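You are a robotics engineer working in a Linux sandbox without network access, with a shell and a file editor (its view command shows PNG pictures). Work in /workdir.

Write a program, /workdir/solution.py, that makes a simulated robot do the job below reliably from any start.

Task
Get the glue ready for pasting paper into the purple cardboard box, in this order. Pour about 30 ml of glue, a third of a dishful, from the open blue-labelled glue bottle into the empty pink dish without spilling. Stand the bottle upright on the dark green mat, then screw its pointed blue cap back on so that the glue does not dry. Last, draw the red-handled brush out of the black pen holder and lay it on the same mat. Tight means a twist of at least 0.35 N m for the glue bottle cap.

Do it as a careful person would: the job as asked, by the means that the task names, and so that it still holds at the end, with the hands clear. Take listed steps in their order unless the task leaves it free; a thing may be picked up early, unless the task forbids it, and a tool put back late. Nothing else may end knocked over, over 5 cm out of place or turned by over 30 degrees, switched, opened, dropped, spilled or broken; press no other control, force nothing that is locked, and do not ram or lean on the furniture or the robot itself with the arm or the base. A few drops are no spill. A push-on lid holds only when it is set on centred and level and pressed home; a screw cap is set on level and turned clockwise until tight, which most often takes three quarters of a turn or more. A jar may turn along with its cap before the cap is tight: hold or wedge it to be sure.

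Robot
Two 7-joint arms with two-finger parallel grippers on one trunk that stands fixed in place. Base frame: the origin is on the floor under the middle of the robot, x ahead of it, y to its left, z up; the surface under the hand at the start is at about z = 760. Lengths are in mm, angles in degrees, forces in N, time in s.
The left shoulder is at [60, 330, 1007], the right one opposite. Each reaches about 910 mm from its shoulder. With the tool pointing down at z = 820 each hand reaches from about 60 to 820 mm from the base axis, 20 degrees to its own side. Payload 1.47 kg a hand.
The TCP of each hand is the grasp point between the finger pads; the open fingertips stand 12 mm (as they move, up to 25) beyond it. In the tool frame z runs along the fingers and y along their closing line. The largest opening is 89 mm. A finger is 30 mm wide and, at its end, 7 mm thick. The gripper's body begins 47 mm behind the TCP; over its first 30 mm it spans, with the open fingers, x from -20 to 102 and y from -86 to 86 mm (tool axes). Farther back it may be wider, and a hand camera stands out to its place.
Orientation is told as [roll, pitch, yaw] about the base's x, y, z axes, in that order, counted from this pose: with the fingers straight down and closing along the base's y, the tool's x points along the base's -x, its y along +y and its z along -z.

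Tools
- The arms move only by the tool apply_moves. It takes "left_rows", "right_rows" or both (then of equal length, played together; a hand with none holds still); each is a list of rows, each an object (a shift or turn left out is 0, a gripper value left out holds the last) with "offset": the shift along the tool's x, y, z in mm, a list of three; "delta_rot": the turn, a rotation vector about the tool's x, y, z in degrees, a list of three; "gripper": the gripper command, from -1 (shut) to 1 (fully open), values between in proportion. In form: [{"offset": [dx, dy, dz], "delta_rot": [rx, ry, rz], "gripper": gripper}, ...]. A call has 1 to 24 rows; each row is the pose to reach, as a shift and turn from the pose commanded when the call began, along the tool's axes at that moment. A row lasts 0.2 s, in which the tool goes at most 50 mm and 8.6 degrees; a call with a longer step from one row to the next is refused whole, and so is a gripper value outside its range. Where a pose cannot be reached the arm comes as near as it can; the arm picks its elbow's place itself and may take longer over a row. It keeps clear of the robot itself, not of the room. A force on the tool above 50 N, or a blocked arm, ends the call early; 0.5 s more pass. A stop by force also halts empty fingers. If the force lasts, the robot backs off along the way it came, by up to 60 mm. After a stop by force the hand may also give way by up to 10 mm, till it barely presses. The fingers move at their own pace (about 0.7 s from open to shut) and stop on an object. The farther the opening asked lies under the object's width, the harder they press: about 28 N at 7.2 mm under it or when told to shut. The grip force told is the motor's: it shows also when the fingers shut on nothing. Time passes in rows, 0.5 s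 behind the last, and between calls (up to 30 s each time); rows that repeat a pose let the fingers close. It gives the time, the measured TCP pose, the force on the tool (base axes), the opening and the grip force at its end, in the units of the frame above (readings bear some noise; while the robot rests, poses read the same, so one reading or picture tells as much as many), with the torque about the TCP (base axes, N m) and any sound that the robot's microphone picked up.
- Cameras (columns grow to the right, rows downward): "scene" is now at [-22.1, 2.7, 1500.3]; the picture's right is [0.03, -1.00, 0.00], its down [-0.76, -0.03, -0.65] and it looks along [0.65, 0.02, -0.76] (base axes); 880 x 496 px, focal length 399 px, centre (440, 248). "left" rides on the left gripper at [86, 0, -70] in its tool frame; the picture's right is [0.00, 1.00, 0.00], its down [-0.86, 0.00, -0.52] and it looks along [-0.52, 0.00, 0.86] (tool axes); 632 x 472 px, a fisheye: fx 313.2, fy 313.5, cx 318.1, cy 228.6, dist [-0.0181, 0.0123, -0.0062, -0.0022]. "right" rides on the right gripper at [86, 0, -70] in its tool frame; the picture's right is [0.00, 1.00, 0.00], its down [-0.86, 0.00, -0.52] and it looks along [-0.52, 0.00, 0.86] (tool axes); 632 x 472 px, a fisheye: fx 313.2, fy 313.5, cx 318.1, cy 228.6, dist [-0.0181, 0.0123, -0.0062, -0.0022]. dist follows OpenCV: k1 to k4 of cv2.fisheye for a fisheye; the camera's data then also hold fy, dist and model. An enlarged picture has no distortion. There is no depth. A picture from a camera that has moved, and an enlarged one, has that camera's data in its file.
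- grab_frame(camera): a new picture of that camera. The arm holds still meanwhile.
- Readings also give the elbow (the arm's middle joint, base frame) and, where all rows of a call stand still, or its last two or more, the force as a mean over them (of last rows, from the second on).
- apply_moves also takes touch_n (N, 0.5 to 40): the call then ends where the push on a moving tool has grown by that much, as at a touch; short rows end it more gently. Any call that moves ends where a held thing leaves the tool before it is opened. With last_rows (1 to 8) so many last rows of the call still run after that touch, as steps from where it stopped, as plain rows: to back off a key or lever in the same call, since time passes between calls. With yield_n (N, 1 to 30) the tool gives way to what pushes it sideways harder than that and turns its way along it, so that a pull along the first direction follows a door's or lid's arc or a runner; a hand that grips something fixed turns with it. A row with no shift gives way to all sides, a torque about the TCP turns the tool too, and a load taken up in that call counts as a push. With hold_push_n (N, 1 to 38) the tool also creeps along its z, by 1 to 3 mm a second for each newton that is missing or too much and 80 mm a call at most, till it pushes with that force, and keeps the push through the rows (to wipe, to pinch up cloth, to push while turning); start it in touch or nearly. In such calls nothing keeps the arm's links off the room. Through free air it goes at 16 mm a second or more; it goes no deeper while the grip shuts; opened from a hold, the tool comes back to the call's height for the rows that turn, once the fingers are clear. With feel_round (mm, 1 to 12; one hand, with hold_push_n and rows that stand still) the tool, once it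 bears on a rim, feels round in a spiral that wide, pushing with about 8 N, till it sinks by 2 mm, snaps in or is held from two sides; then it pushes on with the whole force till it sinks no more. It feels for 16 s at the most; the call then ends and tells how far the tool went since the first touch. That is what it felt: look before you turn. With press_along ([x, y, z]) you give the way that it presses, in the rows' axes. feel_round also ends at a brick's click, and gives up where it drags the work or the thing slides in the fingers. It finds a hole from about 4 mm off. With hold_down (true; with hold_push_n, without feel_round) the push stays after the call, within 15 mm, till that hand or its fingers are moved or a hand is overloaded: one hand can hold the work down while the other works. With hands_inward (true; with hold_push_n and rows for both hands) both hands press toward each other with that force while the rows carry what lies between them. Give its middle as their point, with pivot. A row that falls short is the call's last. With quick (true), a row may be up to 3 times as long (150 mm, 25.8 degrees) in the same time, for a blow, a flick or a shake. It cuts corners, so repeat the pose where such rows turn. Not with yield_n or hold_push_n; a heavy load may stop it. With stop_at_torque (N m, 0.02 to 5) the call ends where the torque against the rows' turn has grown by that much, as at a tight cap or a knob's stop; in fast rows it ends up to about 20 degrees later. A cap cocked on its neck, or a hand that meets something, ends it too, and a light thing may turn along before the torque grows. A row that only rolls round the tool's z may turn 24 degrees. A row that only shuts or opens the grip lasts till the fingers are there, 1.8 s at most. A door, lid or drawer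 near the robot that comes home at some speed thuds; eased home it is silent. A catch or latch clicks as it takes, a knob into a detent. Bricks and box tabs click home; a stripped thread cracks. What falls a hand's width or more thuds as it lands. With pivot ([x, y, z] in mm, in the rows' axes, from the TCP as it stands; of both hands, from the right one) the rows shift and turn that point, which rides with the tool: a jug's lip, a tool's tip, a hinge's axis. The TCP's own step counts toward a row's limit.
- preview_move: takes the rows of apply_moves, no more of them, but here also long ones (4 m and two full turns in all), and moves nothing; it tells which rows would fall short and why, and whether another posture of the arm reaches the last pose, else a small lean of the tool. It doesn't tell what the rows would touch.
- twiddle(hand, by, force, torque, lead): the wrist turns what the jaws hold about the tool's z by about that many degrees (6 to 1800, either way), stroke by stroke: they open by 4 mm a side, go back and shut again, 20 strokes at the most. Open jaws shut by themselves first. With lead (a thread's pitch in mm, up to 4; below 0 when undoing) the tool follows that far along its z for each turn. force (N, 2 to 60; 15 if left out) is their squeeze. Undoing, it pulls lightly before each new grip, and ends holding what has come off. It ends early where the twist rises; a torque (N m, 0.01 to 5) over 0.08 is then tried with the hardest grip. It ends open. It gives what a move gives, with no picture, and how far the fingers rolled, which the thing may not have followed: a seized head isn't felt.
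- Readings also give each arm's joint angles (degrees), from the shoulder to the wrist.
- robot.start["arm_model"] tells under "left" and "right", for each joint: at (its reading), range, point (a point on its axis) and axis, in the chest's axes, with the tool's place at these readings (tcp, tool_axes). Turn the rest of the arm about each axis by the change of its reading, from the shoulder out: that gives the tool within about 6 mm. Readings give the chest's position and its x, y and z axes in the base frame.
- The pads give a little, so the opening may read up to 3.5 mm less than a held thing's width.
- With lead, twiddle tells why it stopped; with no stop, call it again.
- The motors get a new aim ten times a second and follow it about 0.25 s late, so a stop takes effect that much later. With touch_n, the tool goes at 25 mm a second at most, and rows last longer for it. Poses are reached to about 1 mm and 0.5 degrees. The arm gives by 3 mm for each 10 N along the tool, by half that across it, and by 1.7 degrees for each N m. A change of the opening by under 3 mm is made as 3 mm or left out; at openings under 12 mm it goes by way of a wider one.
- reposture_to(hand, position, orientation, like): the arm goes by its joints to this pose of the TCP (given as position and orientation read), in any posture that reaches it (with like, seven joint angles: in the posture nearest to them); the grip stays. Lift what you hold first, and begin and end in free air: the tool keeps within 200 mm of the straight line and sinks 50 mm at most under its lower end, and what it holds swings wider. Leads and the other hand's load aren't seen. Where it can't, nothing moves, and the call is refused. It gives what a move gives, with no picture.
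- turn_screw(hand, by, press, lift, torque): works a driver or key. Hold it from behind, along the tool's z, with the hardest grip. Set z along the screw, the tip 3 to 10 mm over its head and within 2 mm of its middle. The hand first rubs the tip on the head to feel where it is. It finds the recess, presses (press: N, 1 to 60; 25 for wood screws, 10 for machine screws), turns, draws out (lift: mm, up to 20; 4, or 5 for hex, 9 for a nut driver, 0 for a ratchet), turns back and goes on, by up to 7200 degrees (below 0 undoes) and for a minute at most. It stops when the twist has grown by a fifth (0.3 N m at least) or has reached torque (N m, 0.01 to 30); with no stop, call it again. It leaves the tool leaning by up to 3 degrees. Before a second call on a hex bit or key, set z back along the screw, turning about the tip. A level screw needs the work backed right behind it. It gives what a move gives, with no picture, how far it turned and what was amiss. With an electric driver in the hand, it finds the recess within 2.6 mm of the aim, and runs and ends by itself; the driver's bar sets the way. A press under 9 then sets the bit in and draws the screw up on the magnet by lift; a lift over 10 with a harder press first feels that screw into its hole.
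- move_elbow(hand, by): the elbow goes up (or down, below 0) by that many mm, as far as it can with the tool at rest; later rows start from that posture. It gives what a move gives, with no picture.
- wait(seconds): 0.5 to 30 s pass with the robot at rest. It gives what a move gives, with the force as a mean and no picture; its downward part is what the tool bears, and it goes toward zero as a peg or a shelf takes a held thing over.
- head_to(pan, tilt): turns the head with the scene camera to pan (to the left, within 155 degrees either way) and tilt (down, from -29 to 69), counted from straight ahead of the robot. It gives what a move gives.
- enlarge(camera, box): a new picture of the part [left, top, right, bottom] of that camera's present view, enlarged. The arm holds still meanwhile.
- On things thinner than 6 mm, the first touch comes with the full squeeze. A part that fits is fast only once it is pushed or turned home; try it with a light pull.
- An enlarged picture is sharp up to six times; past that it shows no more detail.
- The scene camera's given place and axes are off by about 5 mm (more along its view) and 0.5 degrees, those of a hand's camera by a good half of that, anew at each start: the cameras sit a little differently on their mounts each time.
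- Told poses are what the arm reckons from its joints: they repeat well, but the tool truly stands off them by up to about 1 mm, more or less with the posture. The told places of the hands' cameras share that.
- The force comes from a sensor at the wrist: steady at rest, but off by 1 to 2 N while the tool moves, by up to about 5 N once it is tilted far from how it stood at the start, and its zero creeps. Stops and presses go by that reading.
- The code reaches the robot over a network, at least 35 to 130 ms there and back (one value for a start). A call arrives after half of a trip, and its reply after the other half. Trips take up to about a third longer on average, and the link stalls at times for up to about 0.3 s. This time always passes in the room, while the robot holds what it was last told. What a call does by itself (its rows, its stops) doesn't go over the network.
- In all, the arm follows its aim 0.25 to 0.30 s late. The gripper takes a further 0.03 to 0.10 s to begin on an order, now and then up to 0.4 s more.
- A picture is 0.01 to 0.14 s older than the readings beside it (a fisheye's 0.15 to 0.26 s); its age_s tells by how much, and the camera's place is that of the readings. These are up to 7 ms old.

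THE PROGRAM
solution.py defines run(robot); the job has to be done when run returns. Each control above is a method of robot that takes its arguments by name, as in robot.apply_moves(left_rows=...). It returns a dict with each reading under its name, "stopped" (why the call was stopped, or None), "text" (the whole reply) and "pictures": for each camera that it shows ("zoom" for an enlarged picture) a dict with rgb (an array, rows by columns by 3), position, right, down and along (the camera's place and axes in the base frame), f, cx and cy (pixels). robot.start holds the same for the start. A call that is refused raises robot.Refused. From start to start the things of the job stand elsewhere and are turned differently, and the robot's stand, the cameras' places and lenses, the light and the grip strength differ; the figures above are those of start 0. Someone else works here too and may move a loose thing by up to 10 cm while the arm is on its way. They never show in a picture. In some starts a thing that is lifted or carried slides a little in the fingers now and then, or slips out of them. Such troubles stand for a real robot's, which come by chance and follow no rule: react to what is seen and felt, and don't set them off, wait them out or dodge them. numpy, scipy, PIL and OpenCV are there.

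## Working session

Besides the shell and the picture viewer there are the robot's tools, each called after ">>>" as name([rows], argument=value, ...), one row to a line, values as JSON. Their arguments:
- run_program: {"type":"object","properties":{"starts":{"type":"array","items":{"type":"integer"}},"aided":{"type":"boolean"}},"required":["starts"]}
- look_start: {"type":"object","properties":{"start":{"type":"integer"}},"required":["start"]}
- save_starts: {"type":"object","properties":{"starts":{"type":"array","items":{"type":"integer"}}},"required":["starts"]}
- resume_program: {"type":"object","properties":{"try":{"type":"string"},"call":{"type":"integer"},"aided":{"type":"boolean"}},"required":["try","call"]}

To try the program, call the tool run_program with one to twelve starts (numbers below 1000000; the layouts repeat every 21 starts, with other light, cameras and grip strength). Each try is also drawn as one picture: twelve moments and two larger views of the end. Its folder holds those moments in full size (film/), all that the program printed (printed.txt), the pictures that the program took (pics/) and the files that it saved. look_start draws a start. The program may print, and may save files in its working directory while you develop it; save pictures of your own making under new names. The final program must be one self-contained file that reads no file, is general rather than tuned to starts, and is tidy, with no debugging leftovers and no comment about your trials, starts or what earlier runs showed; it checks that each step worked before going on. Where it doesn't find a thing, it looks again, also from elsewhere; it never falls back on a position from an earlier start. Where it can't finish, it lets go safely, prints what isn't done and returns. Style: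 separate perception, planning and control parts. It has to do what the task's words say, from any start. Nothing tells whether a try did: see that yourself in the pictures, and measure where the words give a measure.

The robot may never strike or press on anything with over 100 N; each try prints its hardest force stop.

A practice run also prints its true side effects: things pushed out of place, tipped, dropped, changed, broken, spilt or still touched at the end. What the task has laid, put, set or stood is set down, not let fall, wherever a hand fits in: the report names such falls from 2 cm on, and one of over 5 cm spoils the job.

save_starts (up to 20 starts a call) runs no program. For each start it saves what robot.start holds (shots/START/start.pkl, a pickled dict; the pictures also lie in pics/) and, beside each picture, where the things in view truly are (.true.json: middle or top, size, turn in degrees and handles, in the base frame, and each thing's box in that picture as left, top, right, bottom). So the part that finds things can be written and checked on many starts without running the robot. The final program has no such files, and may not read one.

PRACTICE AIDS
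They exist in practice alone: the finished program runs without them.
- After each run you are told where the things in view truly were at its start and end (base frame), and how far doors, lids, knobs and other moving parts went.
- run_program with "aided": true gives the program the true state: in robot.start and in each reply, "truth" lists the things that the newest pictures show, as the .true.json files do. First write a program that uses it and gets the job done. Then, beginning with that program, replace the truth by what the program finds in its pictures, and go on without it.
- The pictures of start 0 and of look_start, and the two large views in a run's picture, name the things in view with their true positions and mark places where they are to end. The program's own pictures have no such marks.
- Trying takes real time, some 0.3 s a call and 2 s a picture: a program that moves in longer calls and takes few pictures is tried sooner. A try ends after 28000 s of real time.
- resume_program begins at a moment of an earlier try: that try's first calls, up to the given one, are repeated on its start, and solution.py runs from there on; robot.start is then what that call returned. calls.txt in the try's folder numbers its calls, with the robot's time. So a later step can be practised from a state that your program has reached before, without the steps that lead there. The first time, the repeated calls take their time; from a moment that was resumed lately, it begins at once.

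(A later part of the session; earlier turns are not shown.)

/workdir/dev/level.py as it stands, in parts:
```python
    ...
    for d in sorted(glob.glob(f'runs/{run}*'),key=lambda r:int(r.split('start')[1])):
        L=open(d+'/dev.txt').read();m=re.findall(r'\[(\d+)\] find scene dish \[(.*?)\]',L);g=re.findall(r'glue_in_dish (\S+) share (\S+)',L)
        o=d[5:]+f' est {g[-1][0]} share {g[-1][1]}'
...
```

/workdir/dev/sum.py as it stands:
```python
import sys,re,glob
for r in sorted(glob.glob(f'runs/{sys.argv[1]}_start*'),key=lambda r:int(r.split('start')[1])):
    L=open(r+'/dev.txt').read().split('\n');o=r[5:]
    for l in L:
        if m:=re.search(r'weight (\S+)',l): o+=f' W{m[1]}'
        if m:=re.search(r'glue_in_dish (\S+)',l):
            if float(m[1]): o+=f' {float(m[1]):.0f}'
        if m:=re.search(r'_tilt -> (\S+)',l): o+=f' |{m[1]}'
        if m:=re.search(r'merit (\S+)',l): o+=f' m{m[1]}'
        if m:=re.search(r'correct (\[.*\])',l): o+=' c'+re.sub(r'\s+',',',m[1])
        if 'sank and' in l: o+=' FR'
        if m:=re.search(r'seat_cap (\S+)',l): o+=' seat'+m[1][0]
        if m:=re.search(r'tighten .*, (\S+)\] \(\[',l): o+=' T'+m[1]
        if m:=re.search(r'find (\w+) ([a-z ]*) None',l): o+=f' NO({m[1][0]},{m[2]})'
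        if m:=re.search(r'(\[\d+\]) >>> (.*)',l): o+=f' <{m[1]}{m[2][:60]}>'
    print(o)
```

>>> run_program(starts=[54,55,58,63,65,100,101,102,103,104,105,106], aided=true)

```text
start 54: the program ran to its end; ended at 384 s after 251 calls; force stops 0; side effects: none; picture: runs/026_start54/film.png
truly, at the start (base frame, mm): glue bottle middle [526.0, 16.0, 834.0], turned -123.0 degrees; mixing dish middle [369.0, 24.0, 777.0], turned 144.0 degrees; craft mat middle [829.0, 87.0, 764.0], turned -90.0 degrees; glue brush middle [866.0, -306.0, 851.0], turned 0.0 degrees; glue bottle cap middle [430.0, -230.0, 781.0], turned -90.0 degrees; stirring stick middle [540.0, 160.0, 761.0], turned -93.0 degrees; bow middle [539.0, -212.0, 765.0], turned -95.0 degrees; alcohol bottle cap middle [560.0, -390.0, 863.0], turned -100.0 degrees; burnisher middle [605.0, 153.0, 764.0], turned -86.0 degrees; alcohol bottle middle [560.0, -390.0, 814.0], turned -100.0 degrees; lime paint cap middle [654.0, -277.0, 806.0], turned 140.0 degrees; white paint cap middle [682.0, -279.0, 824.0], turned 130.0 degrees; foam strip middle [664.0, 137.0, 761.0], turned 84.0 degrees; pen middle [609.0, -314.0, 763.0], turned 164.0 degrees
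truly, at the end (base frame, mm): glue bottle middle [717.0, 36.0, 839.0], turned -82.0 degrees; mixing dish middle [369.0, 24.0, 777.0], turned 144.0 degrees; craft mat middle [829.0, 87.0, 764.0], turned -90.0 degrees; glue brush middle [788.0, -38.0, 773.0], turned 35.0 degrees; cardboard scrap middle [320.0, -550.0, 762.0], turned -65.0 degrees; alcohol bottle cap middle [560.0, -390.0, 863.0], turned -100.0 degrees; alcohol bottle middle [560.0, -390.0, 814.0], turned -100.0 degrees
truly, parts that move: glue gun trigger turns from 0 (shut) to 24 (open) degrees: -0 at the start, -0 to -0 on the way, -0 at the end
[251] All steps are done.

start 55: the program ran to its end; ended at 371 s after 237 calls; force stops 0; side effects: none; picture: runs/026_start55/film.png
truly, at the start (base frame, mm): glue bottle middle [587.0, 4.0, 834.0], turned 155.0 degrees; mixing dish middle [327.0, -116.0, 777.0], turned -169.0 degrees; craft mat middle [829.0, 136.0, 764.0], turned -90.0 degrees; glue brush middle [866.0, -257.0, 851.0], turned 0.0 degrees; alcohol bottle cap middle [560.0, -340.0, 863.0], turned -100.0 degrees; glue bottle cap middle [430.0, -180.0, 781.0], turned -90.0 degrees; stirring stick middle [540.0, 210.0, 761.0], turned -93.0 degrees; alcohol bottle middle [560.0, -340.0, 814.0], turned -100.0 degrees; bow middle [539.0, -162.0, 765.0], turned -95.0 degrees; burnisher middle [605.0, 203.0, 764.0], turned -86.0 degrees; lime paint cap middle [654.0, -227.0, 806.0], turned 140.0 degrees; white paint cap middle [682.0, -229.0, 824.0], turned 130.0 degrees; pen middle [609.0, -264.0, 763.0], turned 164.0 degrees; paint bottle middle [654.0, -227.0, 784.0], turned 140.0 degrees; foam strip middle [664.0, 187.0, 761.0], turned 84.0 degrees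; paint bottle middle [682.0, -229.0, 793.0], turned 130.0 degrees
truly, at the end (base frame, mm): glue bottle middle [716.0, 81.0, 839.0], turned -178.0 degrees; mixing dish middle [327.0, -116.0, 777.0], turned -169.0 degrees; craft mat middle [829.0, 136.0, 764.0], turned -90.0 degrees; glue brush middle [792.0, -5.0, 773.0], turned 26.0 degrees; cardboard scrap middle [320.0, -500.0, 762.0], turned -65.0 degrees; alcohol bottle cap middle [560.0, -340.0, 863.0], turned -100.0 degrees; alcohol bottle middle [560.0, -340.0, 814.0], turned -100.0 degrees
truly, parts that move: glue gun trigger turns from 0 (shut) to 24 (open) degrees: -0 at the start, -0 to -0 on the way, -0 at the end
[237] All steps are done.

start 58: the program ran to its end; ended at 433 s after 296 calls; force stops 0; side effects: none; picture: runs/026_start58/film.png
truly, at the start (base frame, mm): glue bottle middle [410.0, 9.0, 834.0], turned 8.0 degrees; mixing dish middle [370.0, 146.0, 777.0], turned -109.0 degrees; craft mat middle [829.0, 187.0, 764.0], turned -90.0 degrees; glue brush middle [866.0, -206.0, 851.0], turned 0.0 degrees; alcohol bottle cap middle [560.0, -290.0, 863.0], turned -100.0 degrees; glue bottle cap middle [430.0, -130.0, 781.0], turned -90.0 degrees; alcohol bottle middle [560.0, -290.0, 814.0], turned -100.0 degrees; bow middle [539.0, -112.0, 765.0], turned -95.0 degrees; stirring stick middle [540.0, 260.0, 761.0], turned -93.0 degrees; lime paint cap middle [654.0, -177.0, 806.0], turned 140.0 degrees; pen middle [609.0, -214.0, 763.0], turned 164.0 degrees; burnisher middle [605.0, 253.0, 764.0], turned -86.0 degrees; white paint cap middle [682.0, -179.0, 824.0], turned 130.0 degrees; paint bottle middle [654.0, -177.0, 784.0], turned 140.0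 degrees; cardboard scrap middle [320.0, -450.0, 762.0], turned -65.0 degrees
truly, at the end (base frame, mm): glue bottle middle [716.0, 135.0, 839.0], turned 3.0 degrees; mixing dish middle [370.0, 146.0, 777.0], turned -109.0 degrees; craft mat middle [829.0, 187.0, 764.0], turned -90.0 degrees; glue brush middle [799.0, 73.0, 773.0], turned 35.0 degrees; cardboard scrap middle [320.0, -450.0, 762.0], turned -65.0 degrees; alcohol bottle cap middle [560.0, -290.0, 863.0], turned -100.0 degrees
truly, parts that move: glue gun trigger turns from 0 (shut) to 24 (open) degrees: -0 at the start, -0 to -0 on the way, -0 at the end; hot glue stick slides from 0 (shut) to 49 (open) mm: 0 at the start, 0 to 0 on the way, 0 at the end
[128] Trouble: stopped in row 10 (left hand): the held thing left the tool; the commanded pose is now the measured one
[296] All steps are done.

start 63: the program ran to its end; ended at 379 s after 253 calls; force stops 0; side effects: none; picture: runs/026_start63/film.png
truly, at the start (base frame, mm): glue bottle middle [530.0, 39.0, 834.0], turned -81.0 degrees; mixing dish middle [304.0, 167.0, 777.0], turned -107.0 degrees; craft mat middle [779.0, 186.0, 764.0], turned -90.0 degrees; glue brush middle [816.0, -207.0, 851.0], turned 0.0 degrees; alcohol bottle cap middle [510.0, -290.0, 863.0], turned -100.0 degrees; alcohol bottle middle [510.0, -290.0, 814.0], turned -100.0 degrees; glue bottle cap middle [380.0, -130.0, 781.0], turned -90.0 degrees; bow middle [489.0, -112.0, 765.0], turned -95.0 degrees; lime paint cap middle [604.0, -177.0, 806.0], turned 140.0 degrees; stirring stick middle [490.0, 260.0, 761.0], turned -93.0 degrees; white paint cap middle [632.0, -179.0, 824.0], turned 130.0 degrees; pen middle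 [559.0, -214.0, 763.0], turned 164.0 degrees; paint bottle middle [604.0, -177.0, 784.0], turned 140.0 degrees; burnisher middle [555.0, 253.0, 764.0], turned -86.0 degrees; paint bottle middle [632.0, -179.0, 793.0], turned 130.0 degrees; foam strip middle [614.0, 237.0, 761.0], turned 84.0 degrees
truly, at the end (base frame, mm): glue bottle middle [665.0, 141.0, 839.0], turned -46.0 degrees; mixing dish middle [304.0, 167.0, 777.0], turned -107.0 degrees; craft mat middle [779.0, 186.0, 764.0], turned -90.0 degrees; glue brush middle [736.0, 70.0, 771.0], turned -55.0 degrees; cardboard scrap middle [270.0, -450.0, 762.0], turned -65.0 degrees; alcohol bottle cap middle [510.0, -290.0, 863.0], turned -100.0 degrees; alcohol bottle middle [510.0, -290.0, 814.0], turned -100.0 degrees; lid panel middle [544.0, 550.0, 762.0], turned -90.0 degrees; glue gun cord middle [539.0, -612.0, 765.0]
truly, parts that move: glue gun trigger turns from 0 (shut) to 24 (open) degrees: -0 at the start, -0 to -0 on the way, -0 at the end; hot glue stick slides from 0 (shut) to 49 (open) mm: 0 at the start, 0 to 0 on the way, 0 at the end
[25] Trouble: the glue bottle has slipped
[253] All steps are done.

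start 65: the program ran to its end; ended at 451 s after 298 calls; force stops 0; side effects: none; picture: runs/026_start65/film.png
truly, at the start (base frame, mm): glue bottle middle [344.0, -155.0, 834.0], turned 75.0 degrees; mixing dish middle [240.0, 110.0, 777.0], turned 158.0 degrees; craft mat middle [779.0, 86.0, 764.0], turned -90.0 degrees; glue brush middle [816.0, -307.0, 851.0], turned 0.0 degrees; alcohol bottle cap middle [510.0, -390.0, 863.0], turned -100.0 degrees; glue bottle cap middle [380.0, -230.0, 781.0], turned -90.0 degrees; alcohol bottle middle [510.0, -390.0, 814.0], turned -100.0 degrees; bow middle [489.0, -212.0, 765.0], turned -95.0 degrees; lime paint cap middle [604.0, -277.0, 806.0], turned 140.0 degrees; stirring stick middle [490.0, 160.0, 761.0], turned -93.0 degrees; white paint cap middle [632.0, -279.0, 824.0], turned 130.0 degrees; pen middle [559.0, -314.0, 763.0], turned 164.0 degrees; paint bottle middle [604.0, -277.0, 784.0], turned 140.0 degrees; burnisher middle [555.0, 153.0, 764.0], turned -86.0 degrees; paint bottle middle [632.0, -279.0, 793.0], turned 130.0 degrees; foam strip middle [614.0, 137.0, 761.0], turned 84.0 degrees
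truly, at the end (base frame, mm): glue bottle middle [671.0, 37.0, 839.0], turned 136.0 degrees; mixing dish middle [240.0, 110.0, 777.0], turned 158.0 degrees; craft mat middle [779.0, 86.0, 764.0], turned -90.0 degrees; glue brush middle [733.0, -27.0, 771.0], turned -53.0 degrees; alcohol bottle cap middle [510.0, -390.0, 863.0], turned -100.0 degrees; cardboard scrap middle [270.0, -550.0, 762.0], turned -65.0 degrees; alcohol bottle middle [510.0, -390.0, 814.0], turned -100.0 degrees; lid panel middle [544.0, 450.0, 762.0], turned -90.0 degrees
truly, parts that move: glue gun trigger turns from 0 (shut) to 24 (open) degrees: -0 at the start, -0 to -0 on the way, -0 at the end
[129] FAULT ('cap', 21)
[131] Trouble: the held thing left the tool
[298] All steps are done.

start 100: the program ran to its end; ended at 435 s after 289 calls; force stops 0; side effects: none; picture: runs/026_start100/film.png
truly, at the start (base frame, mm): glue bottle middle [410.0, 9.0, 834.0], turned 8.0 degrees; mixing dish middle [370.0, 146.0, 777.0], turned -109.0 degrees; craft mat middle [829.0, 186.0, 764.0], turned -90.0 degrees; glue brush middle [866.0, -207.0, 851.0], turned 0.0 degrees; alcohol bottle cap middle [560.0, -290.0, 863.0], turned -100.0 degrees; glue bottle cap middle [430.0, -130.0, 781.0], turned -90.0 degrees; alcohol bottle middle [560.0, -290.0, 814.0], turned -100.0 degrees; stirring stick middle [540.0, 260.0, 761.0], turned -93.0 degrees; burnisher middle [605.0, 253.0, 764.0], turned -86.0 degrees; bow middle [539.0, -112.0, 765.0], turned -95.0 degrees; lime paint cap middle [654.0, -177.0, 806.0], turned 140.0 degrees; pen middle [609.0, -214.0, 763.0], turned 164.0 degrees; white paint cap middle [682.0, -179.0, 824.0], turned 130.0 degrees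; foam strip middle [664.0, 237.0, 761.0], turned 84.0 degrees; paint bottle middle [654.0, -177.0, 784.0], turned 140.0 degrees; paint bottle middle [682.0, -179.0, 793.0], turned 130.0 degrees
truly, at the end (base frame, mm): glue bottle middle [713.0, 138.0, 839.0], turned 89.0 degrees; mixing dish middle [370.0, 146.0, 777.0], turned -109.0 degrees; craft mat middle [829.0, 186.0, 764.0], turned -90.0 degrees; glue brush middle [794.0, 67.0, 773.0], turned 35.0 degrees; cardboard scrap middle [320.0, -450.0, 762.0], turned -65.0 degrees; alcohol bottle cap middle [560.0, -290.0, 863.0], turned -100.0 degrees; alcohol bottle middle [560.0, -290.0, 814.0], turned -100.0 degrees
truly, parts that move: glue gun trigger turns from 0 (shut) to 24 (open) degrees: -0 at the start, -0 to -0 on the way, -0 at the end
[117] Trouble: stopped in row 14 (left hand): the held thing left the tool; the commanded pose is now the measured one
[289] All steps are done.

start 101: the program ran to its end; ended at 335 s after 236 calls; force stops 0; side effects: none; picture: runs/026_start101/film.png
truly, at the start (base frame, mm): glue bottle middle [311.0, -28.0, 834.0], turned 86.0 degrees; mixing dish middle [422.0, 147.0, 777.0], turned 43.0 degrees; craft mat middle [779.0, 186.0, 764.0], turned -90.0 degrees; glue brush middle [816.0, -207.0, 851.0], turned 0.0 degrees; alcohol bottle cap middle [510.0, -290.0, 863.0], turned -100.0 degrees; stirring stick middle [490.0, 260.0, 761.0], turned -93.0 degrees; glue bottle cap middle [380.0, -130.0, 781.0], turned -90.0 degrees; burnisher middle [555.0, 253.0, 764.0], turned -86.0 degrees; alcohol bottle middle [510.0, -290.0, 814.0], turned -100.0 degrees; bow middle [489.0, -112.0, 765.0], turned -95.0 degrees; foam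 strip middle [614.0, 237.0, 761.0], turned 84.0 degrees; lime paint cap middle [604.0, -177.0, 806.0], turned 140.0 degrees; white paint cap middle [632.0, -179.0, 824.0], turned 130.0 degrees; pen middle [559.0, -214.0, 763.0], turned 164.0 degrees; paint bottle middle [604.0, -177.0, 784.0], turned 140.0 degrees; paint bottle middle [632.0, -179.0, 793.0], turned 130.0 degrees
truly, at the end (base frame, mm): glue bottle middle [667.0, 140.0, 839.0], turned -171.0 degrees; mixing dish middle [422.0, 147.0, 777.0], turned 43.0 degrees; craft mat middle [779.0, 186.0, 764.0], turned -90.0 degrees; glue brush middle [733.0, 79.0, 771.0], turned -53.0 degrees; cardboard scrap middle [270.0, -450.0, 762.0], turned -65.0 degrees; alcohol bottle cap middle [510.0, -290.0, 863.0], turned -100.0 degrees; alcohol bottle middle [510.0, -290.0, 814.0], turned -100.0 degrees; lid panel middle [544.0, 550.0, 762.0], turned -90.0 degrees; glue gun cord middle [539.0, -612.0, 765.0]
truly, parts that move: glue gun trigger turns from 0 (shut) to 24 (open) degrees: -0 at the start, -0 to -0 on the way, -0 at the end
[236] All steps are done.

start 102: the program ran to its end; ended at 450 s after 290 calls; force stops 0; side effects: none; picture: runs/026_start102/film.png
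truly, at the start (base frame, mm): glue bottle middle [311.0, -204.0, 834.0], turned -67.0 degrees; mixing dish middle [411.0, 193.0, 777.0], turned -67.0 degrees; craft mat middle [779.0, 86.0, 764.0], turned -90.0 degrees; glue brush middle [816.0, -307.0, 851.0], turned 0.0 degrees; stirring stick middle [490.0, 160.0, 761.0], turned -93.0 degrees; alcohol bottle cap middle [510.0, -390.0, 863.0], turned -100.0 degrees; burnisher middle [555.0, 153.0, 764.0], turned -86.0 degrees; glue bottle cap middle [380.0, -230.0, 781.0], turned -90.0 degrees; foam strip middle [614.0, 137.0, 761.0], turned 84.0 degrees; alcohol bottle middle [510.0, -390.0, 814.0], turned -100.0 degrees; bow middle [489.0, -212.0, 765.0], turned -95.0 degrees; lime paint cap middle [604.0, -277.0, 806.0], turned 140.0 degrees; white paint cap middle [632.0, -279.0, 824.0], turned 130.0 degrees; pen middle [559.0, -314.0, 763.0], turned 164.0 degrees; paint bottle middle [604.0, -277.0, 784.0], turned 140.0 degrees; paint bottle middle [632.0, -279.0, 793.0], turned 130.0 degrees
truly, at the end (base frame, mm): glue bottle middle [662.0, 28.0, 839.0], turned 21.0 degrees; mixing dish middle [411.0, 193.0, 777.0], turned -67.0 degrees; craft mat middle [779.0, 86.0, 764.0], turned -90.0 degrees; glue brush middle [739.0, -23.0, 771.0], turned -53.0 degrees; alcohol bottle cap middle [510.0, -390.0, 863.0], turned -100.0 degrees; cardboard scrap middle [270.0, -550.0, 762.0], turned -65.0 degrees; alcohol bottle middle [510.0, -390.0, 814.0], turned -100.0 degrees; lid panel middle [544.0, 450.0, 762.0], turned -90.0 degrees
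truly, parts that move: glue gun trigger turns from 0 (shut) to 24 (open) degrees: -0 at the start, -0 to -0 on the way, -0 at the end
[144] Trouble: stopped in row 6 (left hand): the held thing left the tool; the commanded pose is now the measured one
[290] All steps are done.

start 103: the program ran to its end; ended at 353 s after 237 calls; force stops 0; side effects: none; picture: runs/026_start103/film.png
truly, at the start (base frame, mm): glue bottle middle [411.0, -95.0, 834.0], turned -113.0 degrees; mixing dish middle [283.0, 154.0, 777.0], turned -179.0 degrees; craft mat middle [779.0, 136.0, 764.0], turned -90.0 degrees; glue brush middle [816.0, -257.0, 851.0], turned 0.0 degrees; alcohol bottle cap middle [510.0, -340.0, 863.0], turned -100.0 degrees; glue bottle cap middle [380.0, -180.0, 781.0], turned -90.0 degrees; stirring stick middle [490.0, 210.0, 761.0], turned -93.0 degrees; burnisher middle [555.0, 203.0, 764.0], turned -86.0 degrees; alcohol bottle middle [510.0, -340.0, 814.0], turned -100.0 degrees; bow middle [489.0, -162.0, 765.0], turned -95.0 degrees; foam strip middle [614.0, 187.0, 761.0], turned 84.0 degrees; lime paint cap middle [604.0, -227.0, 806.0], turned 140.0 degrees; white paint cap middle [632.0, -229.0, 824.0], turned 130.0 degrees; pen middle [559.0, -264.0, 763.0], turned 164.0 degrees; paint bottle middle [604.0, -227.0, 784.0], turned 140.0 degrees
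truly, at the end (base frame, mm): glue bottle middle [663.0, 89.0, 839.0], turned -30.0 degrees; mixing dish middle [283.0, 154.0, 777.0], turned -179.0 degrees; craft mat middle [779.0, 136.0, 764.0], turned -90.0 degrees; glue brush middle [742.0, 33.0, 771.0], turned -54.0 degrees; alcohol bottle cap middle [510.0, -340.0, 863.0], turned -100.0 degrees; cardboard scrap middle [270.0, -500.0, 762.0], turned -65.0 degrees; alcohol bottle middle [510.0, -340.0, 814.0], turned -100.0 degrees; lid panel middle [544.0, 500.0, 762.0], turned -90.0 degrees
truly, parts that move: glue gun trigger turns from 0 (shut) to 24 (open) degrees: -0 at the start, -0 to -0 on the way, -0 at the end
[237] All steps are done.

start 104: the program ran to its end; ended at 376 s after 238 calls; force stops 0; side effects: none; picture: runs/026_start104/film.png
truly, at the start (base frame, mm): glue bottle middle [433.0, 61.0, 834.0], turned 174.0 degrees; mixing dish middle [329.0, 22.0, 777.0], turned -59.0 degrees; craft mat middle [779.0, 136.0, 764.0], turned -90.0 degrees; glue brush middle [816.0, -257.0, 851.0], turned 0.0 degrees; alcohol bottle cap middle [510.0, -340.0, 863.0], turned -100.0 degrees; glue bottle cap middle [380.0, -180.0, 781.0], turned -90.0 degrees; alcohol bottle middle [510.0, -340.0, 814.0], turned -100.0 degrees; bow middle [489.0, -162.0, 765.0], turned -95.0 degrees; lime paint cap middle [604.0, -227.0, 806.0], turned 140.0 degrees; white paint cap middle [632.0, -229.0, 824.0], turned 130.0 degrees; pen middle [559.0, -264.0, 763.0], turned 164.0 degrees; paint bottle middle [604.0, -227.0, 784.0], turned 140.0 degrees; paint bottle middle [632.0, -229.0, 793.0], turned 130.0 degrees; stirring stick middle [490.0, 210.0, 761.0], turned -93.0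 degrees; cardboard offcut middle [649.0, -159.0, 761.0], turned -90.0 degrees; burnisher middle [555.0, 203.0, 764.0], turned -86.0 degrees
truly, at the end (base frame, mm): glue bottle middle [665.0, 79.0, 839.0], turned 156.0 degrees; mixing dish middle [329.0, 22.0, 777.0], turned -59.0 degrees; craft mat middle [779.0, 136.0, 764.0], turned -90.0 degrees; glue brush middle [735.0, 24.0, 771.0], turned -53.0 degrees; alcohol bottle cap middle [510.0, -340.0, 863.0], turned -100.0 degrees; cardboard scrap middle [270.0, -500.0, 762.0], turned -65.0 degrees; alcohol bottle middle [510.0, -340.0, 814.0], turned -100.0 degrees; lid panel middle [544.0, 500.0, 762.0], turned -90.0 degrees
truly, parts that move: glue gun trigger turns from 0 (shut) to 24 (open) degrees: -0 at the start, -0 to -0 on the way, -0 at the end
[238] All steps are done.

start 105: the program ran to its end; ended at 336 s after 224 calls; force stops 0; side effects: none; picture: runs/026_start105/film.png
truly, at the start (base frame, mm): glue bottle middle [530.0, 39.0, 834.0], turned -81.0 degrees; mixing dish middle [304.0, 167.0, 777.0], turned -107.0 degrees; craft mat middle [779.0, 186.0, 764.0], turned -90.0 degrees; glue brush middle [816.0, -207.0, 851.0], turned 0.0 degrees; alcohol bottle cap middle [510.0, -290.0, 863.0], turned -100.0 degrees; glue bottle cap middle [380.0, -130.0, 781.0], turned -90.0 degrees; alcohol bottle middle [510.0, -290.0, 814.0], turned -100.0 degrees; bow middle [489.0, -112.0, 765.0], turned -95.0 degrees; lime paint cap middle [604.0, -177.0, 806.0], turned 140.0 degrees; white paint cap middle [632.0, -179.0, 824.0], turned 130.0 degrees; pen middle [559.0, -214.0, 763.0], turned 164.0 degrees; paint bottle middle [604.0, -177.0, 784.0], turned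 140.0 degrees; paint bottle middle [632.0, -179.0, 793.0], turned 130.0 degrees; cardboard offcut middle [649.0, -109.0, 761.0], turned -90.0 degrees; rolled paper middle [672.0, -110.0, 781.0], its own corners [[756.0, -68.0, 793.0], [755.0, -123.0, 790.0], [595.0, -163.0, 787.0], [601.0, -124.0, 801.0]], 26% lying open; plastic palette middle [652.0, -227.0, 761.0], turned -90.0 degrees
truly, at the end (base frame, mm): glue bottle middle [668.0, 139.0, 839.0], turned -23.0 degrees; mixing dish middle [304.0, 167.0, 777.0], turned -107.0 degrees; craft mat middle [779.0, 186.0, 764.0], turned -90.0 degrees; glue brush middle [736.0, 78.0, 771.0], turned -53.0 degrees; cardboard scrap middle [270.0, -450.0, 762.0], turned -65.0 degrees; alcohol bottle cap middle [510.0, -290.0, 863.0], turned -100.0 degrees; alcohol bottle middle [510.0, -290.0, 814.0], turned -100.0 degrees; lid panel middle [544.0, 550.0, 762.0], turned -90.0 degrees; glue gun cord middle [539.0, -612.0, 765.0]
truly, parts that move: glue gun trigger turns from 0 (shut) to 24 (open) degrees: -0 at the start, -0 to -0 on the way, -0 at the end
[224] All steps are done.

start 106: the program ran to its end; ended at 330 s after 223 calls; force stops 0; side effects: none; picture: runs/026_start106/film.png
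truly, at the start (base frame, mm): glue bottle middle [421.0, 162.0, 834.0], turned -20.0 degrees; mixing dish middle [369.0, 6.0, 777.0], turned -10.0 degrees; craft mat middle [779.0, 186.0, 764.0], turned -90.0 degrees; glue brush middle [816.0, -207.0, 851.0], turned 0.0 degrees; glue bottle cap middle [380.0, -130.0, 781.0], turned -90.0 degrees; alcohol bottle cap middle [510.0, -290.0, 863.0], turned -100.0 degrees; bow middle [489.0, -112.0, 765.0], turned -95.0 degrees; stirring stick middle [490.0, 260.0, 761.0], turned -93.0 degrees; lime paint cap middle [604.0, -177.0, 806.0], turned 140.0 degrees; alcohol bottle middle [510.0, -290.0, 814.0], turned -100.0 degrees; white paint cap middle [632.0, -179.0, 824.0], turned 130.0 degrees; burnisher middle [555.0, 253.0, 764.0], turned -86.0 degrees; pen middle [559.0, -214.0, 763.0], turned 164.0 degrees; paint bottle middle [604.0, -177.0, 784.0], turned 140.0 degrees; paint bottle middle [632.0, -179.0, 793.0], turned 130.0 degrees; foam strip middle [614.0, 237.0, 761.0], turned 84.0 degrees
truly, at the end (base frame, mm): glue bottle middle [667.0, 142.0, 839.0], turned 44.0 degrees; mixing dish middle [369.0, 6.0, 777.0], turned -10.0 degrees; craft mat middle [779.0, 186.0, 764.0], turned -90.0 degrees; glue brush middle [731.0, 67.0, 771.0], turned -53.0 degrees; cardboard scrap middle [270.0, -450.0, 762.0], turned -65.0 degrees; alcohol bottle cap middle [510.0, -290.0, 863.0], turned -100.0 degrees; alcohol bottle middle [510.0, -290.0, 814.0], turned -100.0 degrees; lid panel middle [544.0, 550.0, 762.0], turned -90.0 degrees; glue gun cord middle [539.0, -612.0, 765.0]
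truly, parts that move: glue gun trigger turns from 0 (shut) to 24 (open) degrees: -0 at the start, -0 to -0 on the way, -0 at the end
[223] All steps are done.
```

```bash
cd /workdir && python3 dev/sum.py 026 | cut -c1-230; for s in 58 100 102; do echo == $s; grep -B5 -A6 "Trouble: stopped" runs/026_start$s/dev.txt | grep -v "dish\|scene glue" | cut -c1-170; done; echo == 63; grep -B3 -A4 "has slipped" runs/026_start63/dev.txt | cut -c1-170
```

```text
026_start54 m0.45 W2.10 m0.55 |81.2 |83.7 3 |85.9 13 |87.4 18 |88.3 31 m0.79 c[,3.7,5.7,-0.,] m0.14 m0.52 seatT T0.53 m0.34 <[251]All steps are done.>
026_start55 m0.39 W1.50 m0.53 |84.5 9 |86.2 16 |87.4 22 |88.1 27 m0.77 c[-0.5,-3.2,0.,] m0.37 m0.57 FR seatT T0.51 m0.33 <[237]All steps are done.>
026_start58 m0.44 W1.40 m0.59 |84.5 7 |86.4 20 |87.2 19 |88.1 32 m0.81 c[-6.8,11.2,-0.,] m0.51 <[128]Trouble: stopped in row 10 (left hand): the held thing left > m-0.27 m0.51 m0.52 seatT T0.5 m0.28 <[296]All steps are done.>
026_start63 m0.41 <[25]Trouble: the glue bottle has slipped> m0.41 W1.60 m0.52 |84.5 8 |86.3 14 |87.6 28 m0.79 c[,0.3,-2.4,-0.,] m0.58 m0.54 seatT T0.52 m0.38 <[253]All steps are done.>
026_start65 m0.39 W1.60 m0.49 |84.5 8 |86.3 19 |87.2 25 |87.6 28 m0.79 c[-11.9,6.4,-0.,] m0.57 <[129]FAULT ('cap', 21)> <[131]Trouble: the held thing left the tool> m0.75 m0.57 m0.50 seatT T0.5 m0.42 <[298]All steps are done.>
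026_start100 m0.43 W1.60 m0.53 |84.5 6 |86.5 20 |87.3 34 m0.82 c[21.3,-5.8,0.,] m0.51 <[117]Trouble: stopped in row 14 (left hand): the held thing left > m0.73 m0.51 m0.54 seatT T0.57 m0.29 <[289]All steps are done.>
026_start101 NO(s,glue bottle) NO(s,glue bottle) m0.43 W1.60 m0.54 |84.5 5 |86.6 18 |87.6 29 m0.76 c[,4.9,-1.9,-0.,] m0.58 m0.47 seatT T0.51 m0.39 <[236]All steps are done.>
026_start102 NO(s,cap) NO(s,cap) NO(s,cap) m0.26 W1.80 m0.37 |83.3 5 |85.4 13 |86.8 23 |87.3 29 m0.64 c[-8.,3.6,-0.,] m0.59 <[144]Trouble: stopped in row 6 (left hand): the held thing left t> m0.59 m0.48 FR seatT T0.52 m0.42 <[290
026_start103 m0.38 W1.50 m0.48 |84.5 13 |85.9 19 |86.8 19 |87.7 38 m0.65 c[-0.7,-1.9,0.,] m0.59 m0.55 FR seatT T0.57 m0.38 <[237]All steps are done.>
026_start104 m0.46 W2.00 m0.60 |81.9 0 |84.4 5 |86.5 14 |87.8 28 m0.83 c[,1.2,7.3,-0.,] m0.59 m0.55 FR seatT T0.55 m0.38 <[238]All steps are done.>
026_start105 m0.39 W1.60 m0.50 |84.5 6 |86.5 21 |87.3 29 m0.77 c[,0.5,-4.3,-0.,] m0.58 m0.54 seatT T0.5 m0.38 <[224]All steps are done.>
026_start106 m0.43 W1.60 m0.56 |84.5 10 |86.1 25 |86.6 32 m0.82 c[-19.,-7.5,0.,] m0.58 m0.52 seatT T0.49 m0.39 <[223]All steps are done.>
== 58
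[116] calibration (array([ 430.1, -129.7,  774. ]), array([ 0.7,  1.2, -0.1])) from (array([ 431. , -128.5,  774. ]), array([ 431.4, -130.3,  774. ])) 
[120] find left cap [ 430.  -129.7  760. ]  true ([430.0, -130.0, 781.0], 0) 
[124] shut_on cap 27.2 [ 425.5 -127.7  789.9] F [-0.3  0.1  0.1] ([430.0, -129.0, 781.0], 0) 
[127] fit_held cap [-3.1 -0.7 30.4] lean 15.1 score 0.79 
[128] STOP stopped in row 10 (left hand): the held thing left the tool; the commanded pose is now the measured one
[128] >>> Trouble: stopped in row 10 (left hand): the held thing left the tool; the commanded pose is now the measured one
[139] find scene cap [504.1 -96.3 774. ] FALLEN az -15 true ([523.0, -104.0, 775.0], 85) 
[139] steps_done 2 t=221.1 
[139] choose plan_fetching_cap: left merit -0.27 (Pickup(heading=0, lean=0, roll=180, righting=0), 0) [  44.   32.   -1.   78.    1.   70. -152.] 
[144] find left cap [502.4 -98.5 774. ] FALLEN az -15 true ([523.0, -104.0, 775.0], 85) 
== 100
[105] calibration (array([ 430.6, -130.2,  774. ]), array([-1. ,  0.6, -0. ])) from (array([ 431.4, -131.1,  774. ]), array([ 429.9, -131.2,  774. ])) 
[109] find left cap [ 430.8 -129.9  760. ]  true ([430.0, -130.0, 781.0], 0) 
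[113] shut_on cap 27.7 [ 426.9 -127.3  789.5] F [-0.3  0.2  0.2] ([430.0, -129.0, 781.0], 0) 
[116] fit_held cap [-2.1  0.  28.8] lean 13.5 score 0.79 
[117] STOP stopped in row 14 (left hand): the held thing left the tool; the commanded pose is now the measured one
[117] >>> Trouble: stopped in row 14 (left hand): the held thing left the tool; the commanded pose is now the measured one
[128] find scene cap [491.9 -26.9 779.5] FALLEN az 124 true ([474.0, -9.0, 771.0], 115) 
[128] steps_done 2 t=196.0 
[128] choose plan_fetching_cap: right merit 0.73 (Pickup(heading=0, lean=56, roll=180, righting=90), -30) [ 74.  29. -21.  97. -42.  82. 126.] 
[133] find right cap [480.6 -21.6 779.5] FALLEN az 123 true ([474.0, -9.0, 771.0], 115) 
== 102
[132] calibration (array([ 378.6, -230.6,  774. ]), array([-4.1, -2.4,  0.3])) from (array([ 375.5, -234.4,  774. ]), array([ 374.1, -228.4,  774. ])) 
[136] find left cap [ 378.2 -230.7  760. ]  true ([380.0, -230.0, 781.0], 0) 
[140] shut_on cap 27.2 [ 375.2 -226.8  789.9] F [ 0.2 -0.7 -0.4] ([380.0, -230.0, 781.0], 1) 
[143] fit_held cap [-1.2  1.4 28.3] lean 12.4 score 0.72 
[144] STOP stopped in row 6 (left hand): the held thing left the tool; the commanded pose is now the measured one
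[144] >>> Trouble: stopped in row 6 (left hand): the held thing left the tool; the commanded pose is now the measured one
[155] find scene cap [ 376.6 -242.1  760. ]  true ([384.0, -240.0, 781.0], 0) 
[155] steps_done 2 t=260.8 
[155] choose plan_cap: left merit 0.59 (-45, -17) [69. 24. -9. 86. -1. 56. 17.] 
[160] find left cap [ 382.9 -241.3  760. ]  true ([384.0, -240.0, 781.0], 0) 
== 63
[19] shut_on glue bottle 51.1 [532.2  43.4 833.7] F [-1.1  1.6 -1.2]  
[21] fit_held neck ring [-68.4  -1.7  34.2] lean 65.6 score 0.92 
[25] fit_held neck ring [-112.8   -1.3   80.3] lean 55.8 score 0.92 
[25] >>> Trouble: the glue bottle has slipped
[27] feel_down True [532.2  42.4 893. ] F [-0.7  1.3 -0.1] 
[34] find scene glue bottle [533.   35.4 760. ]  true ([531.0, 37.0, 834.0], 0) 
[35] find scene dish [303.5 163.8 760. ]  true ([304.0, 167.0, 777.0], 0) 
[36] find scene cap [ 382.1 -132.5  760. ]  true ([380.0, -130.0, 781.0], 0) 
```

```bash
cd /workdir && for s in 103 58 54 100; do echo == $s; grep -E "fit_held neck|glue_in_dish|_tilt" runs/026_start$s/dev.txt | sed -E 's/fit_held neck ring//; s/glue_in_dish/ML/; s/(next|first)_tilt/tilt/' | tr '\n' ' ' | cut -c1-900; echo; done; python3 dev/level.py 026 2>&1 | cut -c1-140; head -8 runs/026_start101/dev.txt | cut -c1-150; cat dev/level.py
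```

```text
== 103
[21]  [-65.3  -0.2  32.7] lean 65.7 score 0.94  [25]  [-65.2  -0.5  33. ] lean 65.4 score 0.93  [27]  [-65.8  -0.4  32.9] lean 65.7 score 0.93  [31]  [-64.7   0.6  35. ] lean 63.8 score 0.94  [34] ML 0.0 share 0.000  [34] tilt -> 84.5  [42]  [-64.5   0.1  34.8] lean 63.9 score 0.95  [45] ML 12.9 share 0.466  [45] tilt -> 85.9  [53]  [-64.6   0.1  34.6] lean 64.0 score 0.95  [56] ML 19.3 share 0.510  [56] tilt -> 86.8  [64]  [-63.9  -0.2  42.6] lean 58.4 score 0.97  [67] ML 19.2 share 0.510  [67] tilt -> 87.7  [75]  [-63.7  -0.3  42.9] lean 58.2 score 0.97  [78] ML 37.7 share 0.588  [81]  [-62.8  -0.3  42.9] lean 57.8 score 0.97  [87]  [-63.4   0.2  42.5] lean 58.3 score 0.97  

== 58
[21]  [-64.9  -1.   34. ] lean 64.4 score 0.93  [25]  [-65.5  -0.9  33.5] lean 64.9 score 0.93  [27]  [-65.9  -0.9  33.7] lean 64.9 score 0.93  [30]  [-65.5  -0.1  33.5] lean 64.9 score 0.93  [33] ML 0.0 share 0.000  [33] tilt -> 84.5  [41]  [-65.3  -1.1  34.3] lean 64.2 score 0.93  [44] ML 7.3 share 0.299  [44] tilt -> 86.4  [52]  [-65.2  -1.   34.6] lean 64.0 score 0.93  [55] ML 20.0 share 0.515  [55] tilt -> 87.2  [63]  [-65.3  -1.2  34.3] lean 64.2 score 0.93  [66] ML 19.2 share 0.510  [66] tilt -> 88.1  [74]  [-64.9  -0.9  34.5] lean 64.0 score 0.93  [77] ML 32.2 share 0.566  [80]  [-64.9  -0.5  34.7] lean 63.9 score 0.94  [86]  [-64.6  -1.3  35.1] lean 63.5 score 0.96  

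== 54
[21]  [-64.9   1.3  33.8] lean 64.5 score 0.94  [25]  [-65.2   1.3  33.7] lean 64.6 score 0.88  [27]  [-65.5   1.4  33.8] lean 64.6 score 0.89  [31]  [-64.4   2.   34.2] lean 64.0 score 0.93  [34] ML 0.0 share 0.000  [34] tilt -> 81.2  [42]  [-64.3   1.9  34.4] lean 63.8 score 0.93  [45] ML 0.0 share 0.007  [45] tilt -> 83.7  [53]  [-64.4   2.   34.2] lean 64.0 score 0.93  [56] ML 3.4 share 0.159  [56] tilt -> 85.9  [64]  [-63.9   1.8  34.1] lean 63.8 score 0.93  [67] ML 12.8 share 0.464  [67] tilt -> 87.4  [75]  [-64.4   1.5  36.8] lean 62.2 score 0.94  [78] ML 18.5 share 0.505  [78] tilt -> 88.3  [86]  [-63.7   1.9  36.5] lean 62.1 score 0.94  [89] ML 31.3 share 0.562  [92]  [-64.5   1.7  36.6] lean 62.3 score 0.95  [98]  [-65.1   1.9  43.3] lean 58.2 score 0.97  

== 100
[21]  [-64.6   1.5  33.1] lean 65.0 score 0.93  [25]  [-64.6   1.3  33.1] lean 65.0 score 0.93  [27]  [-64.5   1.3  33.2] lean 64.8 score 0.93  [30]  [-64.9   1.   33.5] lean 64.8 score 0.93  [33] ML 0.0 share 0.000  [33] tilt -> 84.5  [41]  [-64.5   1.1  33.8] lean 64.5 score 0.93  [44] ML 6.3 share 0.269  [44] tilt -> 86.5  [52]  [-63.4   1.   35.9] lean 62.6 score 0.95  [55] ML 20.0 share 0.515  [55] tilt -> 87.3  [63]  [-63.4   1.1  35.9] lean 62.6 score 0.94  [66] ML 33.8 share 0.572  [69]  [-62.    0.3  35.2] lean 62.6 score 0.95  [75]  [-61.5   1.1  35.6] lean 62.1 score 0.95  

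026_start54 est 31.3 share 0.562 | rim 40.0 r 30.9 z 5.9 (0.18) | rim 39.9 r 33.0 z 16.1 (0.09) | rim 40.0 r 33.0 z 16.5 (0.09)
026_start55 est 27.2 share 0.545 | rim 40.2 r 30.9 z 6.1 (0.16) | rim 40.2 r 32.9 z 14.7 (0.10) | rim 40.2 r 32.9 z 14.7 (0.16)
026_start58 est 32.2 share 0.566 | rim 39.8 r 30.4 z 6.7 (0.36) | rim 39.8 r 32.8 z 16.1 (0.17) | rim 39.8 r 32.8 z 16.2 (0.17)
026_start63 est 27.5 share 0.547 | rim 39.9 r 30.8 z 5.9 (0.16) | rim 39.9 r 29.8 z 7.5 (0.85) | rim 39.9 r 32.6 z 14.4 (0.10)
026_start65 est 28.1 share 0.549 | rim 40.1 r 31.1 z 5.7 (0.06) | rim 40.1 r 33.1 z 15.1 (0.07) | rim 40.1 r 33.1 z 15.2 (0.09)
026_start100 est 33.8 share 0.572 | rim 39.6 r 30.5 z 6.2 (0.23) | rim 39.7 r 32.8 z 16.0 (0.07) | rim 39.7 r 32.8 z 16.1 (0.12)
026_start101 est 29.2 share 0.554 | rim 39.6 r 30.2 z 6.7 (0.21) | rim 39.5 r 32.2 z 14.9 (0.15) | rim 39.6 r 32.2 z 14.9 (0.14)
026_start102 est 28.6 share 0.551 | rim 40.3 r 30.8 z 6.1 (0.27) | rim 40.3 r 33.0 z 15.4 (0.13) | rim 40.3 r 33.0 z 15.6 (0.14)
026_start103 est 37.7 share 0.588 | rim 39.7 r 30.7 z 5.7 (0.10) | rim 39.8 r 33.4 z 17.8 (0.12) | rim 39.8 r 33.3 z 18.0 (0.08)
026_start104 est 27.6 share 0.547 | rim 40.1 r 30.9 z 5.7 (0.11) | rim 40.0 r 32.8 z 14.7 (0.05) | rim 40.0 r 32.9 z 14.7 (0.06)
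026_start105 est 29.1 share 0.553 | rim 40.1 r 30.9 z 6.1 (0.09) | rim 40.1 r 32.8 z 15.0 (0.11) | rim 40.1 r 32.8 z 15.1 (0.14)
026_start106 est 31.5 share 0.563 | rim 40.0 r 30.8 z 6.8 (0.15) | rim 39.9 r 33.0 z 16.5 (0.10) | rim 39.9 r 33.0 z 16.6 (0.10)
[6] find scene glue bottle None  true ([311.0, -28.0, 834.0], 0) 
[7] find scene dish [417.2 149.  760. ]  true ([422.0, 147.0, 777.0], 0) 
[8] find scene cap [ 376.9 -124.9  760. ]  true ([380.0, -130.0, 781.0], 0) 
[12] find scene glue bottle None  true ([311.0, -28.0, 834.0], 0) 
[16] find scene glue bottle [310.7 -25.1 760. ]  true ([311.0, -28.0, 834.0], 0) 
[16] steps_done 0 t=13.4 (23s)
[16] choose plan_bottle: left merit 0.43 (-150, (-60, -1), -45) [  21.   28.   -6.   88.   47.  113. -137.] (20s)
[21] find left glue bottle [310.8 -26.8 760. ]  true ([311.0, -28.0, 834.0], 0) 
"""level.py RUN.. : pool radius / height in the head's zoom of the dish (dev check of the glue amount)"""
import sys,re,glob,json,pickle
sys.path.insert(0,'dev');import data,pic
exec(''.join(open(f).read() for f in sorted(glob.glob('parts/[123]*.py'))))
from scipy.optimize import least_squares
def edges(view,field,centre,z,r0,r1,sign,angles):
    out=[]
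    rs=np.arange(r0,r1,.1)
    for a in angles:
        P=centre+np.outer(rs,[np.cos(a),np.sin(a),0])+z*Z;px=np.float32(view.project(P))
        v=cv2.remap(np.float32(field),px[None],None,cv2.INTER_LINEAR)[0]
        g=np.convolve(np.gradient(v),np.hanning(15),'same')*sign;g[:8]=g[-8:]=0
        out.append(px[np.argmax(g)])
    return np.array(out)
def fit(view,px,centre):
    f=lambda p:np.linalg.norm(view.at_height(px,TABLE+p[1])[:,:2]-centre[:2],axis=1)-p[0]
    s=least_squares(f,[32,15],loss='soft_l1',f_scale=.3);return s.x,np.median(np.abs(s.fun))
def measure(path,foot,empty=False):
    p=data.load(path);scene=data.load(path.rsplit('/',1)[0]+'/'+sorted(x for x in __import__('os').listdir(path.rsplit('/',1)[0]) if 'scene.png' in x)[0])
    v=View(p,colour_gains(scene));c=fit_standing(v,DISH,foot,4,4).pose[:3,3]
    away=np.arctan2(*(c-v.origin)[1::-1]);A=away+np.radians(np.arange(-100,101,4))
    px=edges(v,v.redness,c,35,35,45,-1,A)
    s=least_squares(lambda q:np.linalg.norm(v.at_height(px,TABLE+35)[:,:2]-q[:2],axis=1)-q[2],[*c[:2],40],loss='soft_l1',f_scale=.3)
    c=np.append(s.x[:2],TABLE);A=away+np.radians(np.arange(-115,116,4));z=3 if empty else 15
    for _ in range(2):
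        px=edges(v,np.log(v.rgb.sum(2)) if empty else v.redness,c,z,25,36,1,A);(r,z),e=fit(v,px,c)
    return s.x[2],r,z,e
if __name__=='__main__':
  for run in sys.argv[1:]:
    for d in sorted(glob.glob(f'runs/{run}*'),key=lambda r:int(r.split('start')[1])):
        L=open(d+'/dev.txt').read();m=re.findall(r'\[(\d+)\] find scene dish \[(.*?)\]',L);g=re.findall(r'glue_in_dish (\S+) share (\S+)',L)
        o=d[5:]+f' est {g[-1][0]} share {g[-1][1]}'
        for k in (0,1,-1):
            o+=' | rim %.1f r %.1f z %.1f (%.2f)'%measure(pic.near(d[5:],int(m[k][0])),np.array(m[k][1].split(),float),k==0)
        print(o)
```

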